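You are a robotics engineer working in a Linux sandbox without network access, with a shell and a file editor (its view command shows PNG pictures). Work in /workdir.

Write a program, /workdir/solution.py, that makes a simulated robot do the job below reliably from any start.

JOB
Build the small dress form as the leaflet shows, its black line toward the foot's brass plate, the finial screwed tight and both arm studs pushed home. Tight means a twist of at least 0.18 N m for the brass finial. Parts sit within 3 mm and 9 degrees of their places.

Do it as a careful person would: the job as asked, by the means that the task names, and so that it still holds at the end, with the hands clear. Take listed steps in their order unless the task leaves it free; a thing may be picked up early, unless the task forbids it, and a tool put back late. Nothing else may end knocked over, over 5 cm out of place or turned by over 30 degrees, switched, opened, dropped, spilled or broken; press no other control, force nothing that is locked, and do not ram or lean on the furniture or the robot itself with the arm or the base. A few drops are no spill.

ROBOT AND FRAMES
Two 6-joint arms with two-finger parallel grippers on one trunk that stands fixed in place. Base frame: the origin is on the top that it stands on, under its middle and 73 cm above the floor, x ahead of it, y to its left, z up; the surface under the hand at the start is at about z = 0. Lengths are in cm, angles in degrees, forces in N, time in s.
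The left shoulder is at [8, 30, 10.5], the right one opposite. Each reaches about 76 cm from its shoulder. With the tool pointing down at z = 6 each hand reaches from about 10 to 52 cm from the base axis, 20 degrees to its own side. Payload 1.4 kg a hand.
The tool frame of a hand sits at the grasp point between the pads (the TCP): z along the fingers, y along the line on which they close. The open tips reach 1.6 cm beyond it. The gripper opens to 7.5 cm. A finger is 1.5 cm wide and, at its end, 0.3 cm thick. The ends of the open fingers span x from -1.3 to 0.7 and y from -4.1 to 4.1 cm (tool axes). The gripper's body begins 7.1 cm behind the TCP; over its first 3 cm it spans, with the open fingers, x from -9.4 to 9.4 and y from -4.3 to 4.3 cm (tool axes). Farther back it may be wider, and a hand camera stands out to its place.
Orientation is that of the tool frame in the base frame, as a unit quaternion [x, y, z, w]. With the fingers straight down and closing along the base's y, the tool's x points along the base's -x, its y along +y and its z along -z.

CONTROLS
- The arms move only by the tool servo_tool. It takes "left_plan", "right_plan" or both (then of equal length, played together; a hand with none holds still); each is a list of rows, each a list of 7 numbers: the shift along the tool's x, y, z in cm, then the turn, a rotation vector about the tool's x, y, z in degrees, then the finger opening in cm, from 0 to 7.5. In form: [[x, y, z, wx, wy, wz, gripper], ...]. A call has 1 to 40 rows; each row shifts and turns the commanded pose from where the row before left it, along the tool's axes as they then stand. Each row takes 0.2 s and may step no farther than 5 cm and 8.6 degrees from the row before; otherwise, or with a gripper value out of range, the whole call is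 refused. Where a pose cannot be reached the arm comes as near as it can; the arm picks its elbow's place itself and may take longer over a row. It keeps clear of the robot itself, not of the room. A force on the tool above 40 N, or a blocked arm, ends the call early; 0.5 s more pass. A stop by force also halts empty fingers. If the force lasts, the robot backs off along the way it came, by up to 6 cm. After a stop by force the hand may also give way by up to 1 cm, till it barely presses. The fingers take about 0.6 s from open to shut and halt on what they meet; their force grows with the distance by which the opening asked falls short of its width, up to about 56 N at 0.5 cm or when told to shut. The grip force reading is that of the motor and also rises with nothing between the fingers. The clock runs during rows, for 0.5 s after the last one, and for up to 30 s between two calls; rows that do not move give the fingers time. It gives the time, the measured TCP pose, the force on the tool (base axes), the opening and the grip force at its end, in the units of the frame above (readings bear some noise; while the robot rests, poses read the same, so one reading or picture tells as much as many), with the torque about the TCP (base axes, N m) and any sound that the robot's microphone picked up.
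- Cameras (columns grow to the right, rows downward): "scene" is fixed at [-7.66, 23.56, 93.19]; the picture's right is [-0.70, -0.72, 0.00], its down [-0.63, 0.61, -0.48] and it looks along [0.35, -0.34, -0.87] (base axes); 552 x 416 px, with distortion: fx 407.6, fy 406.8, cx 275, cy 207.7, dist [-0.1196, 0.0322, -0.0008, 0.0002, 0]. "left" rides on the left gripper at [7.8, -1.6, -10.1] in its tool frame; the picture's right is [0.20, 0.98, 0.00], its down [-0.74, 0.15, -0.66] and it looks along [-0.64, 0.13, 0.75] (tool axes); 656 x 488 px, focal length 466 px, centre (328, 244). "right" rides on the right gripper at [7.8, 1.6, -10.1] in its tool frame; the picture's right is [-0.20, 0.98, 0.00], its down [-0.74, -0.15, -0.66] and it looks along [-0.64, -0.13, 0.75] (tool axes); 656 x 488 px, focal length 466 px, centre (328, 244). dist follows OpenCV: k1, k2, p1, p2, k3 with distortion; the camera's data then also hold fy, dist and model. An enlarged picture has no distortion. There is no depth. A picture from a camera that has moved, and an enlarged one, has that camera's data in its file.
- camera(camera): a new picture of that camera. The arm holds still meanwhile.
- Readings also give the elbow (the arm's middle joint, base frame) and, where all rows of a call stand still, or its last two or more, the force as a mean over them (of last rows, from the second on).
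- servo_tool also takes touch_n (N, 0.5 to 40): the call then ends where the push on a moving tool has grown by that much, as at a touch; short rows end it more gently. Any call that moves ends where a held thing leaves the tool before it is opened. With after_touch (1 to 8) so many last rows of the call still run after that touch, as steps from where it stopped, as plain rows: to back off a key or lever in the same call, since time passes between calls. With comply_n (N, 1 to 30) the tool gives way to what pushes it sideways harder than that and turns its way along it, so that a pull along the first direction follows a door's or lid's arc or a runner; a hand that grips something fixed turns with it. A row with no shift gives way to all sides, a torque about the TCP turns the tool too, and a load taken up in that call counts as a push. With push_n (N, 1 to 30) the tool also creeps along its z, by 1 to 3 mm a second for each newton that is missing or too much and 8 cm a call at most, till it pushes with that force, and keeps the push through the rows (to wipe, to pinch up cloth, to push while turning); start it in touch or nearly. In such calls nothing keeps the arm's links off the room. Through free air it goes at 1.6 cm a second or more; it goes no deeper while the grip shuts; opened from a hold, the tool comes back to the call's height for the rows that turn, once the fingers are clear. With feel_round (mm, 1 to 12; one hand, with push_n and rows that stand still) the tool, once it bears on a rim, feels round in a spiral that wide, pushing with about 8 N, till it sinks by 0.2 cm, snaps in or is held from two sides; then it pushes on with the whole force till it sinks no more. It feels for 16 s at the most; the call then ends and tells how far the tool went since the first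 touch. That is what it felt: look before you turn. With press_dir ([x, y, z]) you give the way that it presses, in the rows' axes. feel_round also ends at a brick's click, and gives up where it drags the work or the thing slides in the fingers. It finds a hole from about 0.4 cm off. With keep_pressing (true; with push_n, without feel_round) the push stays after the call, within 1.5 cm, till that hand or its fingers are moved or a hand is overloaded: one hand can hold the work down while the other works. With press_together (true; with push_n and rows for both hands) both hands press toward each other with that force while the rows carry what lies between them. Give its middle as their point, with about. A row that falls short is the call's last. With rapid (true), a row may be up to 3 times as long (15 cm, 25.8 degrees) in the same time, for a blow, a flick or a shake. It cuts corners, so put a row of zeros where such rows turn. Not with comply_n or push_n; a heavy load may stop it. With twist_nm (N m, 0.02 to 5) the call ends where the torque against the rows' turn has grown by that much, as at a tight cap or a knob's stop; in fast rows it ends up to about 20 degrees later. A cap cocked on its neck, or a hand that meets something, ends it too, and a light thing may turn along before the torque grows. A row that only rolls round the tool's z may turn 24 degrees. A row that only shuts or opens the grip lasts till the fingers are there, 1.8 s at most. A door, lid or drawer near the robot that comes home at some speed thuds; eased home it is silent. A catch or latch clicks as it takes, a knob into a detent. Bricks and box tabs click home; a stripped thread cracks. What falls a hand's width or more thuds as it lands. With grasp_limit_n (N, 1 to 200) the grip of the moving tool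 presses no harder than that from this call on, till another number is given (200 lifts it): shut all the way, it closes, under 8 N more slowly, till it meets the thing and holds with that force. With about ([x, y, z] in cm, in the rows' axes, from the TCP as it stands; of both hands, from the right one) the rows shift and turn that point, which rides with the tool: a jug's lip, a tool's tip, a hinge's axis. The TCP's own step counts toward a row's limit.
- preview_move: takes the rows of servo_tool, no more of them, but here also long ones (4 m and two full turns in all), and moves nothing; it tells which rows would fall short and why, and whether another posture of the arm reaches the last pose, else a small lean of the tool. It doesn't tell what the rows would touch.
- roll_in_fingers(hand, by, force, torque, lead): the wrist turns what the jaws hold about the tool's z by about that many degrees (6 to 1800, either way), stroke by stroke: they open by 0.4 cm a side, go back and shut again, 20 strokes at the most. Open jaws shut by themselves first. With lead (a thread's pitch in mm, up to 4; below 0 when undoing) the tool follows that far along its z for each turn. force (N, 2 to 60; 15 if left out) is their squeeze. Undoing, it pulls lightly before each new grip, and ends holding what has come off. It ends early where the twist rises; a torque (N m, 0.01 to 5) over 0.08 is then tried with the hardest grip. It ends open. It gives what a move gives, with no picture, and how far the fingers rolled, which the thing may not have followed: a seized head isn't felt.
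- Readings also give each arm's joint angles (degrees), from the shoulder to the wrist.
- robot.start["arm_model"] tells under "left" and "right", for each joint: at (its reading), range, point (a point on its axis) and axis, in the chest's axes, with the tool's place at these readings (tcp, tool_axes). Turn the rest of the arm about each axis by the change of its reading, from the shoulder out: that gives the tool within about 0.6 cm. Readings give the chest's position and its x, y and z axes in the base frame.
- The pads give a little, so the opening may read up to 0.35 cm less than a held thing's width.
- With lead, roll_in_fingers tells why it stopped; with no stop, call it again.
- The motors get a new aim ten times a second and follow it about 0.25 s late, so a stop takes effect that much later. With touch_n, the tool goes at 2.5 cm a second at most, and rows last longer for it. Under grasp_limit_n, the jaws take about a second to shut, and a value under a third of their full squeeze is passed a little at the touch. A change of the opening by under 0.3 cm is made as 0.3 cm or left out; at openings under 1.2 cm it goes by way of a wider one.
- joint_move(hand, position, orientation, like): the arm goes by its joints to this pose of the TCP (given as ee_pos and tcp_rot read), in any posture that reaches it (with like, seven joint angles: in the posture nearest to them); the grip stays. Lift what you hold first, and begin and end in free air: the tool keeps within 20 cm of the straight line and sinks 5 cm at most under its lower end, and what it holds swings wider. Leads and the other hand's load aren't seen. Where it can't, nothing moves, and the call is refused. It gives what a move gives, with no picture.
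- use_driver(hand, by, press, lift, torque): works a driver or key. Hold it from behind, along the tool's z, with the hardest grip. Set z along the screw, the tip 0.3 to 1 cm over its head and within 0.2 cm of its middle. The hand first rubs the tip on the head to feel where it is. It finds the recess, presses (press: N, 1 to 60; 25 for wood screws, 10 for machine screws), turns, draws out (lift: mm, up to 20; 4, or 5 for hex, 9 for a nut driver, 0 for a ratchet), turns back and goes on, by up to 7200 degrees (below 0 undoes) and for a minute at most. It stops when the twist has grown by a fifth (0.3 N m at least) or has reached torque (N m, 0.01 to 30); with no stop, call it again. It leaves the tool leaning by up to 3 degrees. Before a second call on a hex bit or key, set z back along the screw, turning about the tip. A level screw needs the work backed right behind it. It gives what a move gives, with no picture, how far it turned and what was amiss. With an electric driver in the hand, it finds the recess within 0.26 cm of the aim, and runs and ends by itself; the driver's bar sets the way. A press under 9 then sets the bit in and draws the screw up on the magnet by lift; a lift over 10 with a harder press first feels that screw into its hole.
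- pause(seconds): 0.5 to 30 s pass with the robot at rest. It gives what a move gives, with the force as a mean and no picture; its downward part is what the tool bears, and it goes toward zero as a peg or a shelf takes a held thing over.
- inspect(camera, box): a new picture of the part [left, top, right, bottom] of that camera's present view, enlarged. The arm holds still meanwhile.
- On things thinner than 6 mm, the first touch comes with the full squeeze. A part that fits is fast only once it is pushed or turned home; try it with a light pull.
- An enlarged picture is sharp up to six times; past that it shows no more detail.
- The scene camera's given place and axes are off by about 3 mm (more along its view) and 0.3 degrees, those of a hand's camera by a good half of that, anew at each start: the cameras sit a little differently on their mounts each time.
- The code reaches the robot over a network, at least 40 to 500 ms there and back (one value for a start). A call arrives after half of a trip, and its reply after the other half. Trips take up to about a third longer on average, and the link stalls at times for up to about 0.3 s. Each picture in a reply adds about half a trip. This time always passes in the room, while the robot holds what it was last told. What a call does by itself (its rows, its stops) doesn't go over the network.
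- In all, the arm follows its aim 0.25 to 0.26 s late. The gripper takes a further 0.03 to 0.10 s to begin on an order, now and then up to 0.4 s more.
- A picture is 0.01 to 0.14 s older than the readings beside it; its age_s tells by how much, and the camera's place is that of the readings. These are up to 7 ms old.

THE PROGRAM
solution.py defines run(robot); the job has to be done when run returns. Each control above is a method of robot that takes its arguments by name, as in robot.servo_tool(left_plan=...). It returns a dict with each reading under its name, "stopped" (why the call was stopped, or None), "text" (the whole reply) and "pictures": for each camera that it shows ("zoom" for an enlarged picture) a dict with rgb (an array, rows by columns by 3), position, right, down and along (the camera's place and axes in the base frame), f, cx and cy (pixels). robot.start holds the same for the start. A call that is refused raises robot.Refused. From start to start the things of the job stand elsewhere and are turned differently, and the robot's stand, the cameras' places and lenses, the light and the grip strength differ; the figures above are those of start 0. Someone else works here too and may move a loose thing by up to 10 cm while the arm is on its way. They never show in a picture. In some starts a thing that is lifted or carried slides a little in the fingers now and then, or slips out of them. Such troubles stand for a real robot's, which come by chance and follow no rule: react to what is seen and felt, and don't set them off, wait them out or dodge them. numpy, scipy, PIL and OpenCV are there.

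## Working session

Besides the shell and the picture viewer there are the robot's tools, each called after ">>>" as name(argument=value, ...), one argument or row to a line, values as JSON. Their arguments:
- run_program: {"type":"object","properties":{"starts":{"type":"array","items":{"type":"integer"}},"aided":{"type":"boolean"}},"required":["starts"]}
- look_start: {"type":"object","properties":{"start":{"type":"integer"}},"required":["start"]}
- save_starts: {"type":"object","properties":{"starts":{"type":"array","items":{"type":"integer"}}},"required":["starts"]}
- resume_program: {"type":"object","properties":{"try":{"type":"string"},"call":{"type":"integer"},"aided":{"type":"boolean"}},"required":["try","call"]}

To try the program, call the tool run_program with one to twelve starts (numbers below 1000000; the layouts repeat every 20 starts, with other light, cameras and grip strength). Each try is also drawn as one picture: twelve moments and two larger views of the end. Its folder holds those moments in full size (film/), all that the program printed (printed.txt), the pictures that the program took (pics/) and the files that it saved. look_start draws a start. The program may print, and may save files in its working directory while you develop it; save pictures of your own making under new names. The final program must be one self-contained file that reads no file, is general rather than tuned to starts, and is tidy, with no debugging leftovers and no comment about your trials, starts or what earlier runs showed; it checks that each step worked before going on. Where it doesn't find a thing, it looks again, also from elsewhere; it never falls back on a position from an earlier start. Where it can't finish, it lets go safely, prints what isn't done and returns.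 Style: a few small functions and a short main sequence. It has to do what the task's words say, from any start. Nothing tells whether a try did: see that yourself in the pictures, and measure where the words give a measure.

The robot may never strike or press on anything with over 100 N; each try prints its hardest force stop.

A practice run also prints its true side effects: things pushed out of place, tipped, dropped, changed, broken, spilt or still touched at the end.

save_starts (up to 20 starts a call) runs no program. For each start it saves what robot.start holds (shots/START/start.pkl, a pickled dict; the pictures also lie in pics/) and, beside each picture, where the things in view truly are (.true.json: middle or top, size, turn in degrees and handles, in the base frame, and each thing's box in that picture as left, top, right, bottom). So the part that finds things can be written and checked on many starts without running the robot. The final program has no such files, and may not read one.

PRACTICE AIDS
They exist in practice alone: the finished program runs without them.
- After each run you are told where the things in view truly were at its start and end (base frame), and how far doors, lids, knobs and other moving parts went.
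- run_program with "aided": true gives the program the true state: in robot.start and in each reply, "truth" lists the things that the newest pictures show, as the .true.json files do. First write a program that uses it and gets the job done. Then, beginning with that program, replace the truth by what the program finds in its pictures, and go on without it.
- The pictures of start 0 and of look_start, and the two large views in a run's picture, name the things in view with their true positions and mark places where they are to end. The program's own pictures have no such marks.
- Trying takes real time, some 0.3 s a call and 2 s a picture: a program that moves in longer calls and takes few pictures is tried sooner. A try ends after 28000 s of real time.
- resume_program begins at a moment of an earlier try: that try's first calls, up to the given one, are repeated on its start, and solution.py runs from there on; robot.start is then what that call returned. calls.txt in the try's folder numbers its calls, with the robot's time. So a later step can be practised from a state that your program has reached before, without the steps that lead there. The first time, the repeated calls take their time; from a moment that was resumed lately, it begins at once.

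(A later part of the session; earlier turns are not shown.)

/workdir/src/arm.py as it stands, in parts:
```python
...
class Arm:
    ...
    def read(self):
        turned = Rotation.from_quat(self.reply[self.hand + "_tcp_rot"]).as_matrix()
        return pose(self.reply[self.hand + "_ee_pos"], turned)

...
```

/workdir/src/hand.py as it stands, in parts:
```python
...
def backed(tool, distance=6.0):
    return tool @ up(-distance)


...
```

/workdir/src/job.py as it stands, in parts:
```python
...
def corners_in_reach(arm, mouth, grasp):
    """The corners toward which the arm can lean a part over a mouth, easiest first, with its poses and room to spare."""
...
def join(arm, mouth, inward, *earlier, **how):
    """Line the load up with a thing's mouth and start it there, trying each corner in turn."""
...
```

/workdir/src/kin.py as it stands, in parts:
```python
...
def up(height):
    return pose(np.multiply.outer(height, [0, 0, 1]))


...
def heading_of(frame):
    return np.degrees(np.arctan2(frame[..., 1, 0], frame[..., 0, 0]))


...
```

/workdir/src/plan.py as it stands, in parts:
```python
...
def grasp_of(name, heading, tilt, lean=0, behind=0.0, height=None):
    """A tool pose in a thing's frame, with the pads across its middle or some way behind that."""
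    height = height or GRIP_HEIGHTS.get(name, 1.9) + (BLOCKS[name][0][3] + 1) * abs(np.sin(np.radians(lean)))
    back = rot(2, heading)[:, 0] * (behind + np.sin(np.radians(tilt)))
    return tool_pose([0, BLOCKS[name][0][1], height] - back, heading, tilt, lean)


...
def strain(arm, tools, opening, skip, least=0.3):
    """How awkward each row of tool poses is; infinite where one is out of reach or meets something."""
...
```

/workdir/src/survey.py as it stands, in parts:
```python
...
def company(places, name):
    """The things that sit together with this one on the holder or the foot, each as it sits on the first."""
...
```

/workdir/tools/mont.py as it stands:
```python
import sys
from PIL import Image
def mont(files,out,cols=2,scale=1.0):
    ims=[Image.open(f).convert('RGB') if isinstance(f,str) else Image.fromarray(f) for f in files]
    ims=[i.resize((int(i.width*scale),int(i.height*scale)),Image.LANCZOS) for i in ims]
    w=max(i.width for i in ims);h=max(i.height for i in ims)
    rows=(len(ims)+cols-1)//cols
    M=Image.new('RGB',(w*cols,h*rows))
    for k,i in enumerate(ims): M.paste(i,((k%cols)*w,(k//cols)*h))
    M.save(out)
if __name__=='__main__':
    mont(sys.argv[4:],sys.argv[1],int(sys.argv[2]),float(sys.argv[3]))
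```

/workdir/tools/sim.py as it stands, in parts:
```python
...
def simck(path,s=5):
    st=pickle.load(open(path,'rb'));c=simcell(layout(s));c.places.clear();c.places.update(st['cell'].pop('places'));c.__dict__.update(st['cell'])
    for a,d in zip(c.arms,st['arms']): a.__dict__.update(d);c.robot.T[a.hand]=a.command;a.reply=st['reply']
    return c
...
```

```bash
cd /workdir && cat src/see.py | sed -n 1,173p; R=runs/054_start185; python3 tools/mont.py v/a.png 2 1.2 $R/t1scene.png $R/t2scene.png $R/t3left.png $R/t3scene.png; ls $R/pics | wc -l; ls $R/pics | sed -n 100,130p
```

```text
# ---------------------------------------------------------------- seeing

FAINT = 0.015
Fit = namedtuple("Fit", "pose score seen")


class View:
    """A picture, its camera's pose and what stands in its way."""

    def __init__(self, picture, blocked=None):
        axes = Rotation.from_matrix(np.c_[picture["right"], picture["down"], picture["along"]]).as_matrix()
        self.camera = pose(picture["position"], axes)
        self.rgb, self.blocked = picture["rgb"], blocked
        self.f, self.centre = picture["f"], np.array([picture["cx"], picture["cy"]]) - 0.5
        self.bend = picture.get("dist", (0, 0))

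    @property
    def eye(self):
        return self.camera[:3, 3]

    def project(self, points):
        local = (points - self.eye) @ self.camera[:3, :3]
        flat = local[..., :2] / np.maximum(local[..., 2:], 0.1)
        square = np.minimum((flat**2).sum(-1, keepdims=True), 1.5)
        return self.centre + self.f * flat * (1 + self.bend[0] * square + self.bend[1] * square**2)

    def on_level(self, pixels, z):
        rays = np.c_[(pixels - self.centre) / self.f, np.ones(len(pixels))] @ self.camera[:3, :3].T
        return self.eye + rays * (z - self.eye[2]) / np.minimum(rays[:, 2:], -1e-3)

    def scale(self, point):
        """Pixels per cm at a point."""
        return self.f / max((point - self.eye) @ self.camera[:3, 2], 1)

    def frames(self, points, margin=3):
        pixels = self.project(points)
        return ((pixels > margin) & (pixels < np.array(self.rgb.shape[1::-1]) - 1 - margin)).all(-1)

    def shows(self, points, skip=()):
        seen = self.frames(points)
        if seen.any():
            seen[seen] = sample(self.rgb, self.project(points[seen])).any(1)
        if self.blocked and seen.any():
            seen[seen] = ~self.blocked(self.eye, points[seen], skip)
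        return seen


def sample(image, pixels):
    pixels = np.asarray(pixels, "f4")
    found = cv2.remap(image, pixels.reshape(len(pixels), -1, 2), None, cv2.INTER_LINEAR, borderMode=cv2.BORDER_CONSTANT)
    return found.reshape(pixels.shape[:-1] + image.shape[2:])


class Edges:
    """Colour gradients of a view round some points, at about a given number of pixels per cm."""

    def __init__(self, view, points, reach, detail):
        native = view.scale(points.mean(0))
        pixels, size = view.project(points), np.array(view.rgb.shape[1::-1])
        self.corner = np.clip(pixels.min(0) - reach * native, 0, size - 40).astype(int)
        far = np.clip(pixels.max(0) + reach * native, self.corner + 40, size).astype(int)
        self.view, self.zoom, self.scale = view, min(detail / native, 1.0), min(detail, native)
        patch = view.rgb[self.corner[1]:far[1], self.corner[0]:far[0]].astype("f4")
        patch = cv2.GaussianBlur(cv2.resize(patch, None, fx=self.zoom, fy=self.zoom, interpolation=cv2.INTER_AREA), (0, 0), 1)
        level = cv2.GaussianBlur(patch.mean(2), (0, 0), 4)[..., None] + 30
        patch = patch @ np.array([[0.33, 1, -0.7], [0.33, 0, 1.4], [0.33, -1, -0.7]], "f4")
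        self.dx, self.dy = (cv2.Sobel(patch, -1, k, 1 - k) / 8 / level for k in (1, 0))

    def project(self, points):
        return (self.view.project(points) - self.corner + 0.5) * self.zoom - 0.5

    def normals(self, points, along):
        step = self.project(points + 0.01 * along) - self.project(points)
        return step[:, ::-1] * [1, -1] / (np.linalg.norm(step, axis=1, keepdims=True) + 1e-12)

    @staticmethod
    def across(dx, dy, nx, ny):
        """The part of the gradient that runs clearly along a normal."""
        return np.maximum(np.linalg.norm(dx * nx + dy * ny, axis=-1) - np.linalg.norm(dx * ny - dy * nx, axis=-1), 0)

    @cached_property
    def by_direction(self):
        maps = [self.across(self.dx, self.dy, np.cos(a), np.sin(a)).astype("f4") for a in np.arange(12) * np.pi / 12]
        maps = [m / (m + FAINT) for m in maps]
        return np.array([m - 0.7 * cv2.blur(m, (11, 11)) for m in maps])

    def slide(self, points, along, reach):
        """The shift in the picture that lays an outline best on the edges, with its score."""
        r = int(reach * self.scale) + 1
        maps = np.pad(self.by_direction, ((0, 0), (r, r), (r, r)))
        normals = self.normals(points, along)
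        directions = np.round(np.arctan2(normals[:, 1], normals[:, 0]) * 12 / np.pi).astype(int) % 12
        pixels = np.clip(self.project(points).round(), 0, np.array(self.dx.shape[1::-1]) - 1).astype(int)
        score = sum(maps[k, y:y + 2 * r + 1, x:x + 2 * r + 1] for k, (x, y) in zip(directions, pixels)) / len(points)
        shifts = np.mgrid[-r:r + 1, -r:r + 1][::-1].reshape(2, -1).T
        score = score.ravel() * (1 - 0.1 * (shifts**2).sum(1) / r**2)
        return score.max(), shifts[score.argmax()]

    def nearest(self, pixels, normals, width):
        """For each outline point, how far along its normal the likeliest edge lies (cm) and how clear that is."""
        steps = np.arange(-int(4 * width * self.scale) - 4, int(4 * width * self.scale) + 5) / 2
        at = pixels[:, None] + steps[:, None] * normals[:, None]
        slope = self.across(sample(self.dx, at), sample(self.dy, at), *normals.T[..., None, None])
        before, here, after = slope[:, :-2], slope[:, 1:-1], slope[:, 2:]
        offset = (steps[1:-1] + 0.25 * (after - before) / np.maximum(2 * here - before - after, 1e-9)) / self.scale
        clear = here / (here + FAINT) * (here > np.maximum(before, after)) * np.exp(-0.5 * (offset / width)**2)
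        best = np.arange(len(pixels)), clear.argmax(1)
        return offset[best].clip(-1, 1), clear[best]


def nudge(place, pivot, step):
    """A pose shifted by step[:3] and turned by step[3:] about a point."""
    return pose(pivot + step[:3], turn(step[3:])) @ pose(-pivot) @ place


def visible_outline(view, mesh, place, skip, density=1.0):
    points, along = mesh.outline(apply(inv(place), view.eye)[0], int(density * mesh.count))
    points, along = apply(place, points), along @ place[:3, :3].T
    seen = view.shows(points, skip)
    return points[seen], along[seen], seen.sum() / max(len(seen), 1)


def search(view, mesh, guesses, reach, spread, skip=(), pivot=None, detail=12):
    """Slide each guessed pose over the picture; returns (score, pose) for each, best first."""
    outlines = [(guess, *visible_outline(view, mesh, guess, skip, 0.6)[:2]) for guess in guesses]
    outlines = [outline for outline in outlines if len(outline[1]) >= 15]
    if not outlines:
        return []
    edges, found = Edges(view, np.vstack([outline[1] for outline in outlines]), reach + 0.5, detail), []
    for guess, points, along in outlines:
        score, shift = edges.slide(points, along, reach)
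        middle = points.mean(0)
        about = middle if pivot is None else pivot
        moved = [apply(nudge(np.eye(4), about, step), middle)[0] for step in 0.01 * np.diag(spread)]
        moves = (edges.project(np.array(moved)) - edges.project(middle)).T / 0.01
        found.append((score, nudge(guess, about, np.linalg.pinv(moves) @ shift * spread)))
    return sorted(found, key=lambda item: -item[0])


def refine(views, mesh, guess, spread, skip=()):
    """Pull a pose onto the pictures' edges; spread is how far off it may be (cm and degrees, base axes)."""
    spread, state, pivot, place = np.array(spread, float), np.zeros(6), None, guess
    for detail, widths in ((12, (0.25, 0.2, 0.15, 0.1)), (30, (0.1, 0.07, 0.05)), (45, (0.04, 0.04, 0.04))):
        sights = []
        for view in views:
            points, along, seen = visible_outline(view, mesh, place, skip)
            if len(points) >= 15:
                edges = Edges(view, points, 1, detail)
                sights.append((edges, apply(inv(place), points), edges.normals(points, along), seen))
                pivot = points.mean(0) if pivot is None else pivot
        if not sights:
            return Fit(guess, 0.0, 0.0)
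        for width in widths:
            places = np.array([nudge(guess, pivot, s * spread) for s in state + 0.01 * np.eye(7, 6, -1)])
            stiffness, pull, scores = np.eye(6), -state, []
            for edges, local, normals, _ in sights:
                pixels = edges.project(apply(places, local))
                moves = ((pixels[1:] - pixels[0]) * normals).sum(-1).T / 0.01 / edges.scale
                offset, clear = edges.nearest(pixels[0], normals, max(width, 0.7 / edges.scale))
                weighed = moves.T * clear**2 * 60 / len(clear) / width**2
                stiffness, pull = stiffness + weighed @ moves, pull + weighed @ offset
                scores.append(clear)
            state = state + np.linalg.solve(stiffness, pull)
        place = nudge(guess, pivot, state * spread)
    return Fit(place, np.concatenate(scores).mean(), max(sight[3] for sight in sights))


def fit(views, mesh, guesses, reach, spread, skip=(), **how):
    starts = search(views[0], mesh, guesses, reach, spread, skip, **how)
    fits = [refine(views, mesh, start, spread, skip) for score, start in starts[:3] if score > 0.75 * starts[0][0]]
    return max(fits, key=lambda found: found.score, default=Fit(guesses[0], 0.0, 0.0))
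344
087_left.png
091_left.json
091_left.png
096_right.json
096_right.png
100_right.json
100_right.png
104_right.json
104_right.png
108_right.json
108_right.png
114_right.json
114_right.png
117_right.json
117_right.png
121_right.json
121_right.png
124_right.json
124_right.png
125_scene.json
125_scene.png
133_left.json
133_left.png
154_left.json
154_left.png
170_left.json
170_left.png
171_scene.json
171_scene.png
176_left.json
176_left.png
```

View /workdir/v/a.png

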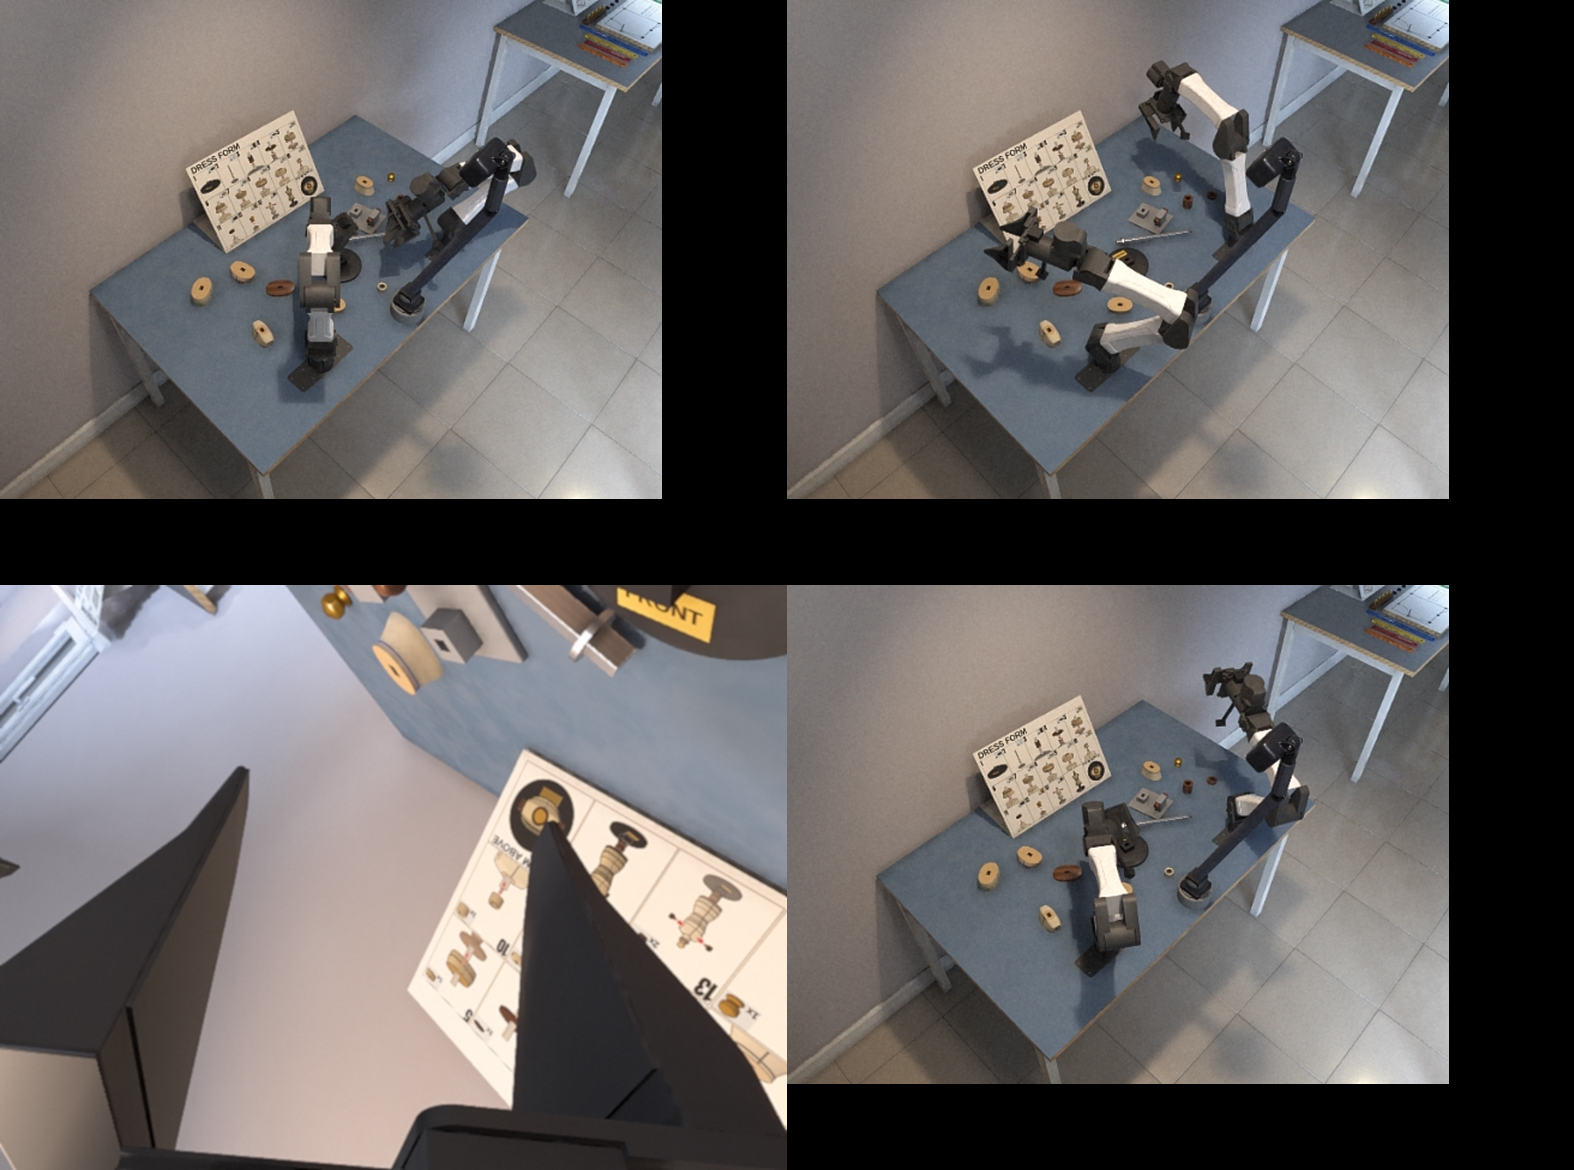

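```bash
cd /workdir && cat tools/sim.py | head -90; cat tools/all.py; cat src/x23.py; cat tools/b.sh; grep -h '^site' runs/05[34]*/log.txt | tr '\n' ';'
```

```text
exec(open('/workdir/tools/off.py').read())
os.makedirs('/tmp/simwd',exist_ok=True)
class Kin:
    class Refused(Exception): pass
    def __init__(s):
        s.T={h:forward(h,np.array([25 if h=='left' else -25,-50,120,10,0,0.])) for h in BASE};s.w=dict(left=7.5,right=7.5);s.t=0;s.start=s.reply();s.cell=None
    def reply(s):
        r=dict(stopped=None,text='',t=round(s.t))
        for h,T in s.T.items(): r.update({h+'_ee_pos':T[:3,3],h+'_tcp_rot':Rotation.from_matrix(T[:3,:3]).as_quat(),h+'_grip_width':s.w[h]})
        return r
    def preview_move(s,**k): return dict(text='every row is in reach')
    def servo_tool(s,**k):
        for h in BASE:
            for r in k.get(h+'_plan',[]): s.T[h]=s.T[h]@pose(r[:3],turn(r[3:6]));s.t+=.2;s.w[h]=r[6] or (s.w[h] if getattr(s.cell,h).held or k.get("grasp_limit_n")==6 else max(s.w[h]-2.3,0))
        s.t+=1;return s.reply()
    def joint_move(s,**k): return s.reply()
def locate(arm,name): pass
def check_hold(arm): pass
def dev_preview(*a): pass
LOG=[]
def dev_log(*a,quiet=False): LOG.append(' '.join(map(fmt,a)))
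def simcell(T):
    c=Cell.__new__(Cell);c.robot=Kin();c.robot.cell=c;c.places=dict(T)
    if 'holder' in T: c.places.update({n:T['holder']@a for n,a in RACKED.items()})
    c.left,c.right=c.arms=[Arm(c.robot,h,c.places) for h in('left','right')];c.left.other,c.right.other=c.right,c.left
    for a in c.arms: a.mount=mount0(a.hand);a.doubt=0
    c.top=cv2.convexHull(np.array([p[:2,3] for p in T.values()]+[b[:2] for b in BASE.values()],'f4'));return c
def dev_reply(a): pass
def line_up(arm,name,mouth): return mouth
def checkpoint(c,tag): pass
def simck(path,s=5):
    st=pickle.load(open(path,'rb'));c=simcell(layout(s));c.places.clear();c.places.update(st['cell'].pop('places'));c.__dict__.update(st['cell'])
    for a,d in zip(c.arms,st['arms']): a.__dict__.update(d);c.robot.T[a.hand]=a.command;a.reply=st['reply']
    return c
class FV: eye=np.zeros(3)
def locate(arm,name):
    v=FV();v.eye=(arm.tool@arm.mount)[:3,3];return v
def line_vote(view,name,place): return 1 if place is SIMC[-1].places[name] else -1
SIMC=[];_sc=simcell
def simcell(T): SIMC.append(_sc(T));return SIMC[-1]
def line_up(arm,mouth): return mouth
def locate(arm,name,spread=None,e=None):
    v=FV();v.eye=(arm.tool@arm.mount)[:3,3];return v
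def triangulate(*a): return np.eye(4)
def tie(*a): pass
def fit(views,mesh,guesses,*a,**k): return Fit(guesses[0]@up(-.4*(mesh in(MESHES['stud 1'],MESHES['stud 2']))),.8,1)
def dev_fit(*a): pass
def true_studs(c): pass
def keep_track(c): pass
def survey(c): pass
Arm.look=lambda a:None
LEAN=[0]
def lean_of(c):
    for a in c.arms: stand_aside(a,c.scene.eye,apply(c.places['foot'],[(0,0,27),(0,0,1)]))
    LEAN[0]+=1;return np.array([LEAN[0]%2,0,0.])
_rp=Kin.reply
def _reply(s):
    r=_rp(s);s.n=getattr(s,'n',0)+1
    for h in BASE:
        r[h+'_moment']=[0,0,.6];r[h+'_contact_force']=np.zeros(3)
        a=getattr(getattr(s,'cell',None),h,None)
        if a and a.held in STUDS and abs((a.aim@a.hold)[2,3]-21.08)>.9 and abs((a.aim@a.hold)[2,3]-21.08)<1.1: r[h+'_ee_pos']=r[h+'_ee_pos']-[0,0,(a.aim@a.hold)[2,3]-21.08]
    return r
Kin.reply=_reply
def simrun(s):
    c=simcell(layout(s));c.holes=None;j=json.load(open(f'/workdir/shots/{s}/pics/000_scene.json'));c.scene=View(dict(pickle.load(open(f'/workdir/shots/{s}/start.pkl','rb'))['pictures']['scene']),c.blocked);LOG.clear();T=[]
    for title,step in STEPS.items():
        t=time.time()
        for k in range(3):
            try:
                if k: recover(c,Trouble())
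                step[0](c,*step[1:]);break
            except Trouble as e:
                import traceback;print('  ',s,title,'FAIL',e,[f.name for f in traceback.extract_tb(e.__traceback__)[1:]])
        else: break
        T.append(round(time.time()-t))
    print(s,[l for l in LOG if l.startswith(('site','NO','drag','pin'))],'moves',' '.join(l.split()[1] for l in LOG if l.startswith('move')),'t',round(c.robot.t),'cpu',T[1:2],sum(T));return c
del STEPS['find the parts']
Arm.bent=lambda a,q,f:forward(a.hand,q)
def both_views(arm,side_on=False): return None,None
def bare_hole(v,h,l=0): return None
def look_over(c,n): return pitch_of(c.places[n])
_sc2=simcell
def simcell(T):
    c=_sc2(T);c.fallen=set();c.twists=[];c.holder_place=T.get('holder');return c
def line_up(arm,mouth,*e): return mouth
def triangulate(*a,**k): return np.eye(4)
import sys
exec(open('/workdir/tools/sim.py').read())
for s in map(int,sys.argv[1:]): simrun(s)

def run(robot):
    global MAXT
    MAXT=9
    c=start(robot);rng=np.random.default_rng(int(abs(c.scene.eye[0])*1000))
    persist(c,survey);persist(c,place_foot);persist(c,set_column);c.done=list(STEPS)[:3];checkpoint(c,'03')
    foot=c.places['foot']
    names=[*rng.permutation(['finial','stem','neck'])[:2],rng.choice(LINED)]
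    for name in map(str,names):
        def grab(c):
            if any(a.held for a in c.arms): return
            G=table_grips(c,name);G=[g for g in G if g.cost>1.3]+G
            k=np.argmax([grip_cost(g,name,c.places[name][None])[0]<2.5 for g in G]);take(G[k],name)
        if taking_cost(c,name)>2.4: continue
        try:
            persist(c,grab);a=[a for a in c.arms if a.held][0]
            T=np.array([tool_pose(foot[:3,3]+[0,0,31],h,45) for h in range(0,360,5)]);T=T[a.joints(T)[1].argmax()]
            play=a.play
            def dropping(commands,**k):
                a.play=play;R=a.rows(commands);n=min(int(rng.uniform(.15,.75)*len(R)),36);R=R[:n+3]
                plan=[r[:6]+[min(a.width+1,7.5) if i>=n else 0.] for i,(r,_) in enumerate(R)]
                a.reply=a.other.reply=c.robot.servo_tool(**{a.hand+'_plan':plan});a.anchor()
                dev_log('DROP',name,R[min(n,len(R)-1)][1][:3,3].round(),quiet=True)
            a.play=dropping;a.travel(T);c.robot.pause(seconds=1);print('drop',name,a.tool[2,3].round(),truly(c,name).get(name));checkpoint(c,'drop '+name)
            first=[1]
            def step(c):
                if first and first.pop(): raise Trouble('dropped')
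            NT[0]-=1;persist(c,step);print(' ->',c.places[name][:2,3].round(1),truly(c,name).get(name))
        except Trouble as e:
            print('FAILED',name,e);c.fallen.discard(name)
    withdraw(c)
_dl=dev_log
def dev_log(*a,quiet=False): _dl(*a,quiet=quiet or a[0]=='found again' or a[0]=='TROUBLE' and ('dropped' in str(a[4]) or 'stood up' in str(a[4])))
#!/bin/bash
# usage: b.sh xN [checkpoint.pkl ...]
cd /workdir; f=""; for m in kin shapes see arm world find calib survey hand plan job stud main; do [ -f src/$m.py ] && f="$f src/$m.py"; done
cat $f src/dv.py src/$1.py > solution.py; shift
if [ -n "$1" ]; then echo "STATE='$(for c in "$@"; do base64 -w0 $c; echo -n ' '; done)'" >> solution.py
for c in "$@"; do python3 -c "import pickle;print('$c call',pickle.load(open('$c','rb'))['calls'])"; done; fi
python3 -c "import ast;ast.parse(open('solution.py').read())"
site 6.76 [26.  2.] -96.00;site 7.88 [26. -2.] -102.00;site 6.14 [24.  4.] 108.00;site 6.21 [20.  2.] -96.00;site 5.66 [20.  2.] 102.00;site 5.83 [26.  2.] -96.00;site 5.75 [26.  2.] 78.00;site 11.98 [34. 14.] 120.00;site 12.05 [34. 14.] 120.00;site 6.20 [18.  0.] -78.00;site 6.06 [18.  2.] 84.00;site 5.68 [26.  4.] -96.00;site 6.03 [30.  0.] -72.00;site 6.29 [26.  8.] 114.00;site 5.06 [20.  0.] 78.00;site 6.59 [26.  0.] -72.00;site 5.32 [26.  2.] 78.00;site 6.30 [20.  2.] -78.00;site 5.79 [22.  2.] -102.00;site 14.49 [32. 12.] 120.00;site 6.51 [18. -4.] -108.00;site 5.78 [20.  2.] -78.00;site 5.68 [18. -2.] -108.00;site 5.81 [22. -2.] 78.00;site 6.07 [28.  0.] -102.00;site 5.61 [18. -4.] -90.00;
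```

```bash
cd /workdir && cat > /tmp/f1.py <<'E'
exec(open('/workdir/tools/sim.py').read())
import glob
for d in sorted(glob.glob('/workdir/runs/054*'))+sorted(glob.glob('/workdir/runs/053*')):
    c=simck(d+'/ck_took_column.pkl');c.left.held=c.right.held=None
    foot=c.places['foot'];out=[]
    mouth=foot@up(3.38)
    for fam in ((0,180),(90,270)):
        best=[]
        for arm in c.arms:
            for tilt,h in ((45,4.6),(50,7),(58,4.6),(58,7),(66,9),(58,10),(76,9),(66,12),(76,12),(76,14),(88,14)):
                G=np.array([grasp_of('column',hd,tilt,0,0,h) for hd in fam])
                tools=foot@up(np.array([1.4,3.4,9]))@G[:,None]
                tools=np.concatenate([tools,backed(tools[:,:1],4)],1)
                cs=strain(arm,tools,4.5,('column',*company(c.places,'foot')))
                for g,k in zip(G,cs):
                    if k<np.inf:
                        s,_,sp=corners_in_reach(arm,mouth,g);best.append(f'{arm.hand[0]}{tilt}/{h}:{len(s)}')
        out.append(' '.join(best) if fam[0] else len(best))
    print(d[-3:],foot[:2,3].round(),round(heading_of(foot)),*out)
E
timeout 500 python3 -u /tmp/f1.py
```

```text
181 [20. -0.] 78 22 
184 [26. -0.] -73 21 l45/4.6:3 l50/7:2 l58/4.6:2 l58/7:2 r45/4.6:4 r50/7:4 r58/4.6:4 r58/7:4 r66/9:4 r58/10:4 r76/9:4 r66/12:4 r76/12:3 r76/14:3 r88/14:2
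185 [26.  2.] 78 22 l45/4.6:4 l50/7:4 l58/4.6:4 l58/7:4 l66/9:4 l58/10:4 l66/12:4 r45/4.6:4 r50/7:3 r58/4.6:3 r58/7:3
186 [20.  2.] -78 22 
187 [22.  2.] -102 19 r45/4.6:3
190 [32. 12.] 120 21 l45/4.6:4 l50/7:4 l58/4.6:4 l58/7:3 l66/9:2 l58/10:3 r45/4.6:4 r50/7:4 r58/4.6:4 r58/7:4 r66/9:4 r58/10:4 r76/9:4 r66/12:4 r76/12:4 r76/14:4 r88/14:4
191 [18. -4.] -108 19 
192 [20.  2.] -78 22 
195 [18. -2.] -108 20 
196 [22. -2.] 78 20 
197 [28. -0.] -103 22 l45/4.6:4 l50/7:4 l58/4.6:4 l58/7:4 l66/9:4 l58/10:4 l76/9:3 l66/12:4 l76/12:4 l76/14:4 l88/14:2 r45/4.6:4 r50/7:3 r58/4.6:4 r58/7:3 r66/9:2 r58/10:3
198 [18. -4.] -90 22 
160 [26.  2.] -96 22 l45/4.6:4 l50/7:4 l58/4.6:4 l58/7:4 l66/9:4 l58/10:4 l66/12:3 r45/4.6:4 r50/7:4 r58/4.6:4 r58/7:4 r58/10:3
162 [26. -2.] -102 21 l45/4.6:4 l50/7:4 l58/4.6:4 l58/7:4 l66/9:3 l58/10:4 l66/12:3 r45/4.6:4 r50/7:4 r58/4.6:4 r58/7:3 r66/9:2 r58/10:3
163 [24.  4.] 107 22 l45/4.6:3
166 [20.  2.] -96 20 
167 [20.  2.] 102 22 
168 [26.  2.] -96 22 l45/4.6:4 l50/7:4 l58/4.6:4 l58/7:4 l66/9:4 l58/10:4 l66/12:3 r45/4.6:4 r50/7:4 r58/4.6:4 r58/7:4 r58/10:3
169 [26.  2.] 78 21 l45/4.6:4 l50/7:4 l58/4.6:4 l58/7:4 l66/9:4 l58/10:4 l76/9:3 l66/12:4 l76/12:3 l76/14:3 l88/14:2 r45/4.6:4 r50/7:3 r58/4.6:3 r58/7:2
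170 [34. 14.] 120 17 l45/4.6:4 l50/7:4 l58/4.6:4 l58/7:4 l66/9:3 l58/10:4 l66/12:3 r45/4.6:4 r50/7:4 r58/4.6:4 r58/7:4 r66/9:4 r58/10:4 r76/9:4 r66/12:4 r76/12:4 r76/14:4 r88/14:4
172 [18.  2.] 84 22 
173 [26.  4.] -96 22 l45/4.6:4 l50/7:4 l58/4.6:4 l58/7:4 l66/9:4 l58/10:4 l66/12:4 r45/4.6:4 r50/7:4 r58/4.6:4 r58/7:4 r58/10:3
174 [30.  0.] -72 19 l45/4.6:4 l50/7:3 l58/4.6:3 l58/7:3 l66/9:2 l58/10:2 r45/4.6:4 r50/7:4 r58/4.6:4 r58/7:4 r66/9:4 r58/10:4 r76/9:4 r66/12:4 r76/12:4 r76/14:4 r88/14:2
179 [26.  8.] 114 22 l45/4.6:3 l50/7:2 r45/4.6:4 r50/7:4 r58/4.6:4 r58/7:4 r66/9:3 r58/10:3 r76/9:3 r66/12:3 r76/12:3 r76/14:3
```

```bash
cd /workdir && grep -h '^lean' runs/05[34]*/log.txt | cut -c1-70 | tr -s ' ' | tr '\n' ';'; echo; awk '/CK 15/{p=1} p' runs/054_start190/log.txt | grep -v '  blob\|settle' | cut -c1-170 | head -90; ls runs/054_start190/pics | tail -22 | tr '\n' ' '
```

```text
lean 0.67 0.67 [ 0.04 0.06 -0.03];lean 0.69 1.00 [-0.1 0.17 -0. ];lean 0.54 0.67 [0.07 0.07 0.02];lean 0.65 1.00 [-0.08 -0.01 -0. ];lean 0.65 0.51 [ 0.05 0.01 -0.01];lean 0.66 1.00 [-0.21 0.16 -0. ];lean 0.63 0.64 [ 0.23 0.16 -0.01];lean 0.66 1.00 [0.66 0.33 0. ];lean 0.64 0.64 [ 0.23 0.16 -0.01];lean 0.68 1.00 [0.12 0.23 0. ];lean 0.65 0.80 [-0.02 -0.09 -0.03];lean 0.65 1.00 [ 0.6 -0.23 -0. ];lean 0.66 0.80 [-0.02 -0.09 -0.03];lean 0.62 1.00 [-0.06 -0.12 -0. ];lean 0.57 0.62 [-0.03 -0.08 -0.02];lean 0.77 1.00 [-0.06 -0.15 -0. ];lean 0.52 0.68 [-0.2 -0.05 -0.02];lean 0.59 1.00 [-0.48 -0.11 -0. ];lean 0.61 0.62 [ 0.02 0. -0. ];lean 0.65 1.00 [ 0.09 -0.08 -0. ];lean 0.65 0.76 [ 0.04 -0.04 -0.02];lean 0.63 1.00 [-0.11 0.09 -0. ];lean 0.59 0.73 [ 0.41 0.07 -0.01];lean 0.60 1.00 [ 0.17 0.06 -0. ];lean 0.66 0.55 [-0.11 -0.17 -0.02];lean 0.62 1.00 [-0.21 -0.04 -0. ];lean 0.61 0.62 [ 0.01 -0.07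 -0.02];lean 0.68 1.00 [-0.08 0.11 -0. ];lean 0.55 0.80 [0.33 0.14 0.01];lean 0.73 1.00 [0.43 0.23 0. ];lean 0.60 0.70 [-0.5 0.08 -0.02];lean 0.70 1.00 [-0.57 -0.06 -0. ];lean 0.52 0.26 [-0.11 0.19 -0.02];lean 0.00 0.00 [0. 0. 0.];lean 0.58 0.75 [ 0.42 0.09 -0.03];lean 0.78 1.00 [ 0.33 0.06 -0. ];lean 0.71 0.67 [-0.09 -0.06 -0. ];lean 0.63 1.00 [-0.08 -0.18 0. ];lean 0.62 0.61 [ 0.15 0.04 -0.01];lean 0.71 1.00 [ 0.87 0.03 -0. ];lean 0.61 0.61 [ 0.15 0.04 -0.02];lean 0.74 1.00 [-0.32 0.31 0. ];lean 0.61 0.61 [ 0.14 0.04 -0.02];lean 0.75 1.00 [ 0.27 0.17 -0. ];lean 0.58 0.74 [-0.41 0.35 0.01];lean 0.62 1.00 [-1.36 0.59 0. ];lean 0.57 0.74 [-0.41 0.35 0.01];lean 0.67 1.00 [-0.59 0.37 0. ];lean 0.64 0.67 [-0.36 -0.12 -0. ];lean 0.64 1.00 [-0.29 -0.15 0. ];
CK 15 2081 2540.40
move stud 2 right 1.45 2.35 inf [ 19.89 -12.97]
locate 257 holder 0.69 0.63 [-0.23 -0.12  0.38] [-0.56  0.67  0.01]
locate 258 holder 0.76 0.51 [-0.09  0.18  0.12] [-0.06  1.05  0.34]
at [-0.06  0.08 -0.23] [ 0.02  0.04 -0.03] [ 0.27 -0.13 -0.29  0.06 -0.53  0.42]
shut stud 2 1.93
vantage left holder 2.73 [-10.64 -42.46 153.89  33.4   52.69 -44.99]
locate 259 holder 0.51 0.91 [ 0.22 -0.14 -0.42] [-0.05  1.15 -0.18]
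locate 260 holder 0.46 0.95 [0.38 0.57 0.04] [ 0.54  0.53 -1.05]
drawn stud 2 left 0.36 moved 0.74
locate 261 holder 0.47 0.95 [0.69 0.71 0.01] [ 0.9   0.63 -0.59]
drawn stud 2 left 0.51 moved 1.77
locate 262 holder 0.66 0.50 [-0.74 -0.53  0.35] [-0.58  0.53  3.18]
locate 263 holder 0.76 0.50 [-0.14  0.16  0.18] [-0.14  1.09  0.41]
at [ 0.01  0.06 -0.03] [ 0.08 -0.04  0.12] [ 0.44 -0.36  0.54 -0.71 -0.15  0.73]
shut stud 2 1.95
vantage left holder 2.98 [-75.48 -24.31 122.09  56.2  -22.09  -5.29]
locate 264 holder 0.53 0.91 [ 0.52 -0.15 -0.36] [-0.24  0.3   0.03]
locate 265 holder 0.55 0.92 [ 0.41  0.52 -0.06] [-0.38  0.23 -2.29]
drawn stud 2 left 0.21 moved 0.81
locate 266 holder 0.68 0.53 [-0.74 -0.11  0.38] [-0.52  0.63  1.62]
locate 267 holder 0.77 0.47 [-0.11  0.18  0.16] [-0.12  1.1   0.45]
at [-0.07 -0.01 -0.13] [-0.01 -0.23 -0.31] [ 0.56 -0.63  0.72 -1.27 -0.46  0.65]
shut stud 2 1.93
pin 4.85 6
locate 268 holder 0.57 0.81 [ 0.57 -0.47 -0.63] [-0.02  0.95 -0.51]
locate 269 holder 0.55 0.85 [-0.   -0.03  0.02] [-0.14  1.   -0.47]
drawn stud 2 left 0.91 moved 0.00
locate 270 holder 0.54 0.85 [ 0.04 -0.04 -0.  ] [-0.15  0.87  0.11]
drawn stud 2 left 2.20 moved -0.01
locate 271 holder 0.51 0.84 [-0.27  0.21  0.02] [-0.23  0.28 -0.61]
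drawn stud 2 left 2.99 moved -0.01
hold 272 stud 2 0.77 1.00 1.93 [0.12 0.01 0.08] [-0.24  0.24 -0.34]
locate 273 stud 2 0.73 1.00 [ 0.2  -0.07  0.22] [ 0.46  0.08 -5.64]
locate 274 stud 2 0.78 1.00 [-0.19 -0.38  0.08] [-0.08  0.02 -2.43]
locate 275 stud 2 0.86 1.00 [ 0.31 -0.06 -0.05] [-0.    0.    7.76]
at [-0.02 -0.07 -0.07] [ 0.55 -0.16  0.08] [ 0.58 -0.04  0.45 -0.72  0.27 -0.24]
shut stud 2 1.93
hold 276 stud 2 0.85 0.68 1.93 [0.02 0.09 0.04] [-0.17 -0.15  0.21]
CK took stud 2 2252 2751.70
NO vantage right foot inf None
NO vantage right foot inf None
NO vantage right foot inf None
NO vantage right foot inf None
vantage right foot 3.58 [ 69.57 -16.38 108.94  27.85   9.63  80.8 ]
  tri 277 stud 2 0.70 0.65 [ 0.71 -1.12 -0.12  0.33  0.2  -0.24]
  tri 278 stud 2 0.67 0.61 [-0.94  0.58  0.64  0.79  0.43  0.24]
  tri 279 stud 2 0.63 0.88 [-0.34 -0.18  0.15  0.76  0.43  0.06]
  tri 280 column 0.49 0.35 [ 0.54  1.1  -0.34 -0.91  1.89 -2.19]
  tri 281 column 0.64 0.44 [ 0.92  0.47 -0.44 -1.68  1.19 -0.72]
  tri 282 hole 0.92 1.00 [ 0.14 -0.06 -0.03 -0.08 -0.03 -0.03]
hole [ 0.45 -1.14 -0.11] None
caught [0.29 0.17] None
swung stud 2 30 False 0.83 [0.55]
  tri 283 stud 2 0.83 0.58 [ 0.23 -0.27  0.49  0.06 -0.09  0.11]
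  tri 284 stud 2 0.22 0.32 [ 0.88  0.32  0.51  0.03  0.09 -0.07]
  tri 285 column 0.57 0.34 [ 0.97 -0.03 -0.19 -0.75  2.39 -0.35]
miss [ 0.94 -0.36]
caught [0.2  0.16] None
  tri 286 stud 2 0.71 0.57 [ 0.1  -0.12  0.2   0.23  0.18  0.18]
  tri 287 stud 2 0.42 0.21 [ 1.77 -0.78  0.55 -0.68 -0.48  0.24]
  tri 288 stud 2 0.38 0.31 [-0.01 -0.03 -0.01 -0.39 -0.28  0.14]
  tri 289 column 0.59 0.22 [ 1.04  0.22 -0.31 -0.29  2.23 -1.48]
miss [-0.14 -0.25]
vantage left foot 3.78 [ -0.84   6.34  99.72  79.79  30.18 107.63]
locate 290 foot 0.44 0.86 [-0.38 -0.2  -0.13] [ 0.07  0.78 -0.58]
  tri 291 hole 0.66 1.00 [ 0.94  0.09  0.09  0.42  0.24 -0.09]
  tri 292 stud 2 0.40 1.00 [ 0.16  0.21  0.03 -0.09 -0.02 -0.07]
  tri 293 hole 0.59 1.00 [ 0.41  0.37  0.22  0.78  0.45 -0.1 ]
  tri 294 stud 2 0.38 1.00 [ 0.49 -0.2  -0.32 -0.16 -0.11  0.44]
  tri 295 hole 0.39 1.00 [ 0.51  0.7   0.46  0.06  0.03 -0.11]
  tri 296 stud 1 0.66 1.00 [ 0.38 -0.2   0.25  0.32  0.1  -0.41]
  tri 297 hole 0.42 1.00 [-0.06  0.79  0.44  0.14  0.08 -0.01]
  tri 298 stud 1 0.67 1.00 [ 0.   -0.14  0.08  0.39  0.31 -0.59]
press 0.00 [(array([0.24, 0.06, 1.11]), 1), (array([-0.07,  0.03, -0.34]), 1)]
press 0.10 [(array([0.15, 0.16, 1.01]), 8), (array([-0.09, -0.  , -0.31]), 5)]
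press 0.20 [(array([0.22, 0.16, 0.83]), 9), (array([-0.04, -0.05, -0.37]), 5)]
press 0.30 [(array([0.2 , 0.27, 0.72]), 14), (array([-0.08, -0.06, -0.31]), 10)]
press 0.40 [(array([0.17, 0.61, 0.48]), 12), (array([-0.09, -0.12, -0.31]), 12)]
press 0.50 [(array([0.46, 1.27, 0.12]), 14), (array([-0.13, -0.11,  0.  ]), 13)]
press 0.60 [(array([ 0.6 ,  2.08, -0.25]), 10), (array([-0.45,  0.18,  1.12]), 12)]
press 0.70 [(array([ 0.59,  2.09, -0.26]), 13), (array([-0.45,  0.19,  1.19]), 14)]
press 0.80 [(array([ 0.58,  2.1 , -0.26]), 12), (array([-0.48,  0.19,  1.27]), 15)]
press 0.90 [(array([ 0.56,  2.12, -0.27]), 15), (array([-0.55,  0.17,  1.36]), 18)]
press 1.00 [(array([ 0.58,  2.19, -0.3 ]), 17), (array([-0.56,  0.23,  1.45]), 20)]
press 0.87 [(array([ 0.57,  2.21, -0.3 ]), 15), (array([-0.54,  0.15,  1.37]), 16)]
press 0.75 [(array([ 0.6 ,  2.18, -0.26]), 11), (array([-0.53,  0.13,  1.33]), 13)]
press 0.62 [(array([ 0.59,  2.15, -0.23]), 9), (array([-0.51,  0.05,  1.28]), 11)]
press 0.50 [(array([ 0.54,  2.06, -0.18]), 7), (array([-0.47,  0.01,  1.19]), 7)]
press 0.37 [(array([ 0.5 ,  2.06, -0.16]), 3), (array([-0.45,  0.  ,  1.14]), 4)]
892_left.json 892_left.png 899_right.json 899_right.png 900_left.json 900_left.png 928_left.json 928_left.png 929_scene.json 929_scene.png 934_left.json 934_left.png 937_left.json 937_left.png 954_left.json 954_left.png 969_left.json 969_left.png 972_left.json 972_left.png 990_left.json 990_left.png 
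```

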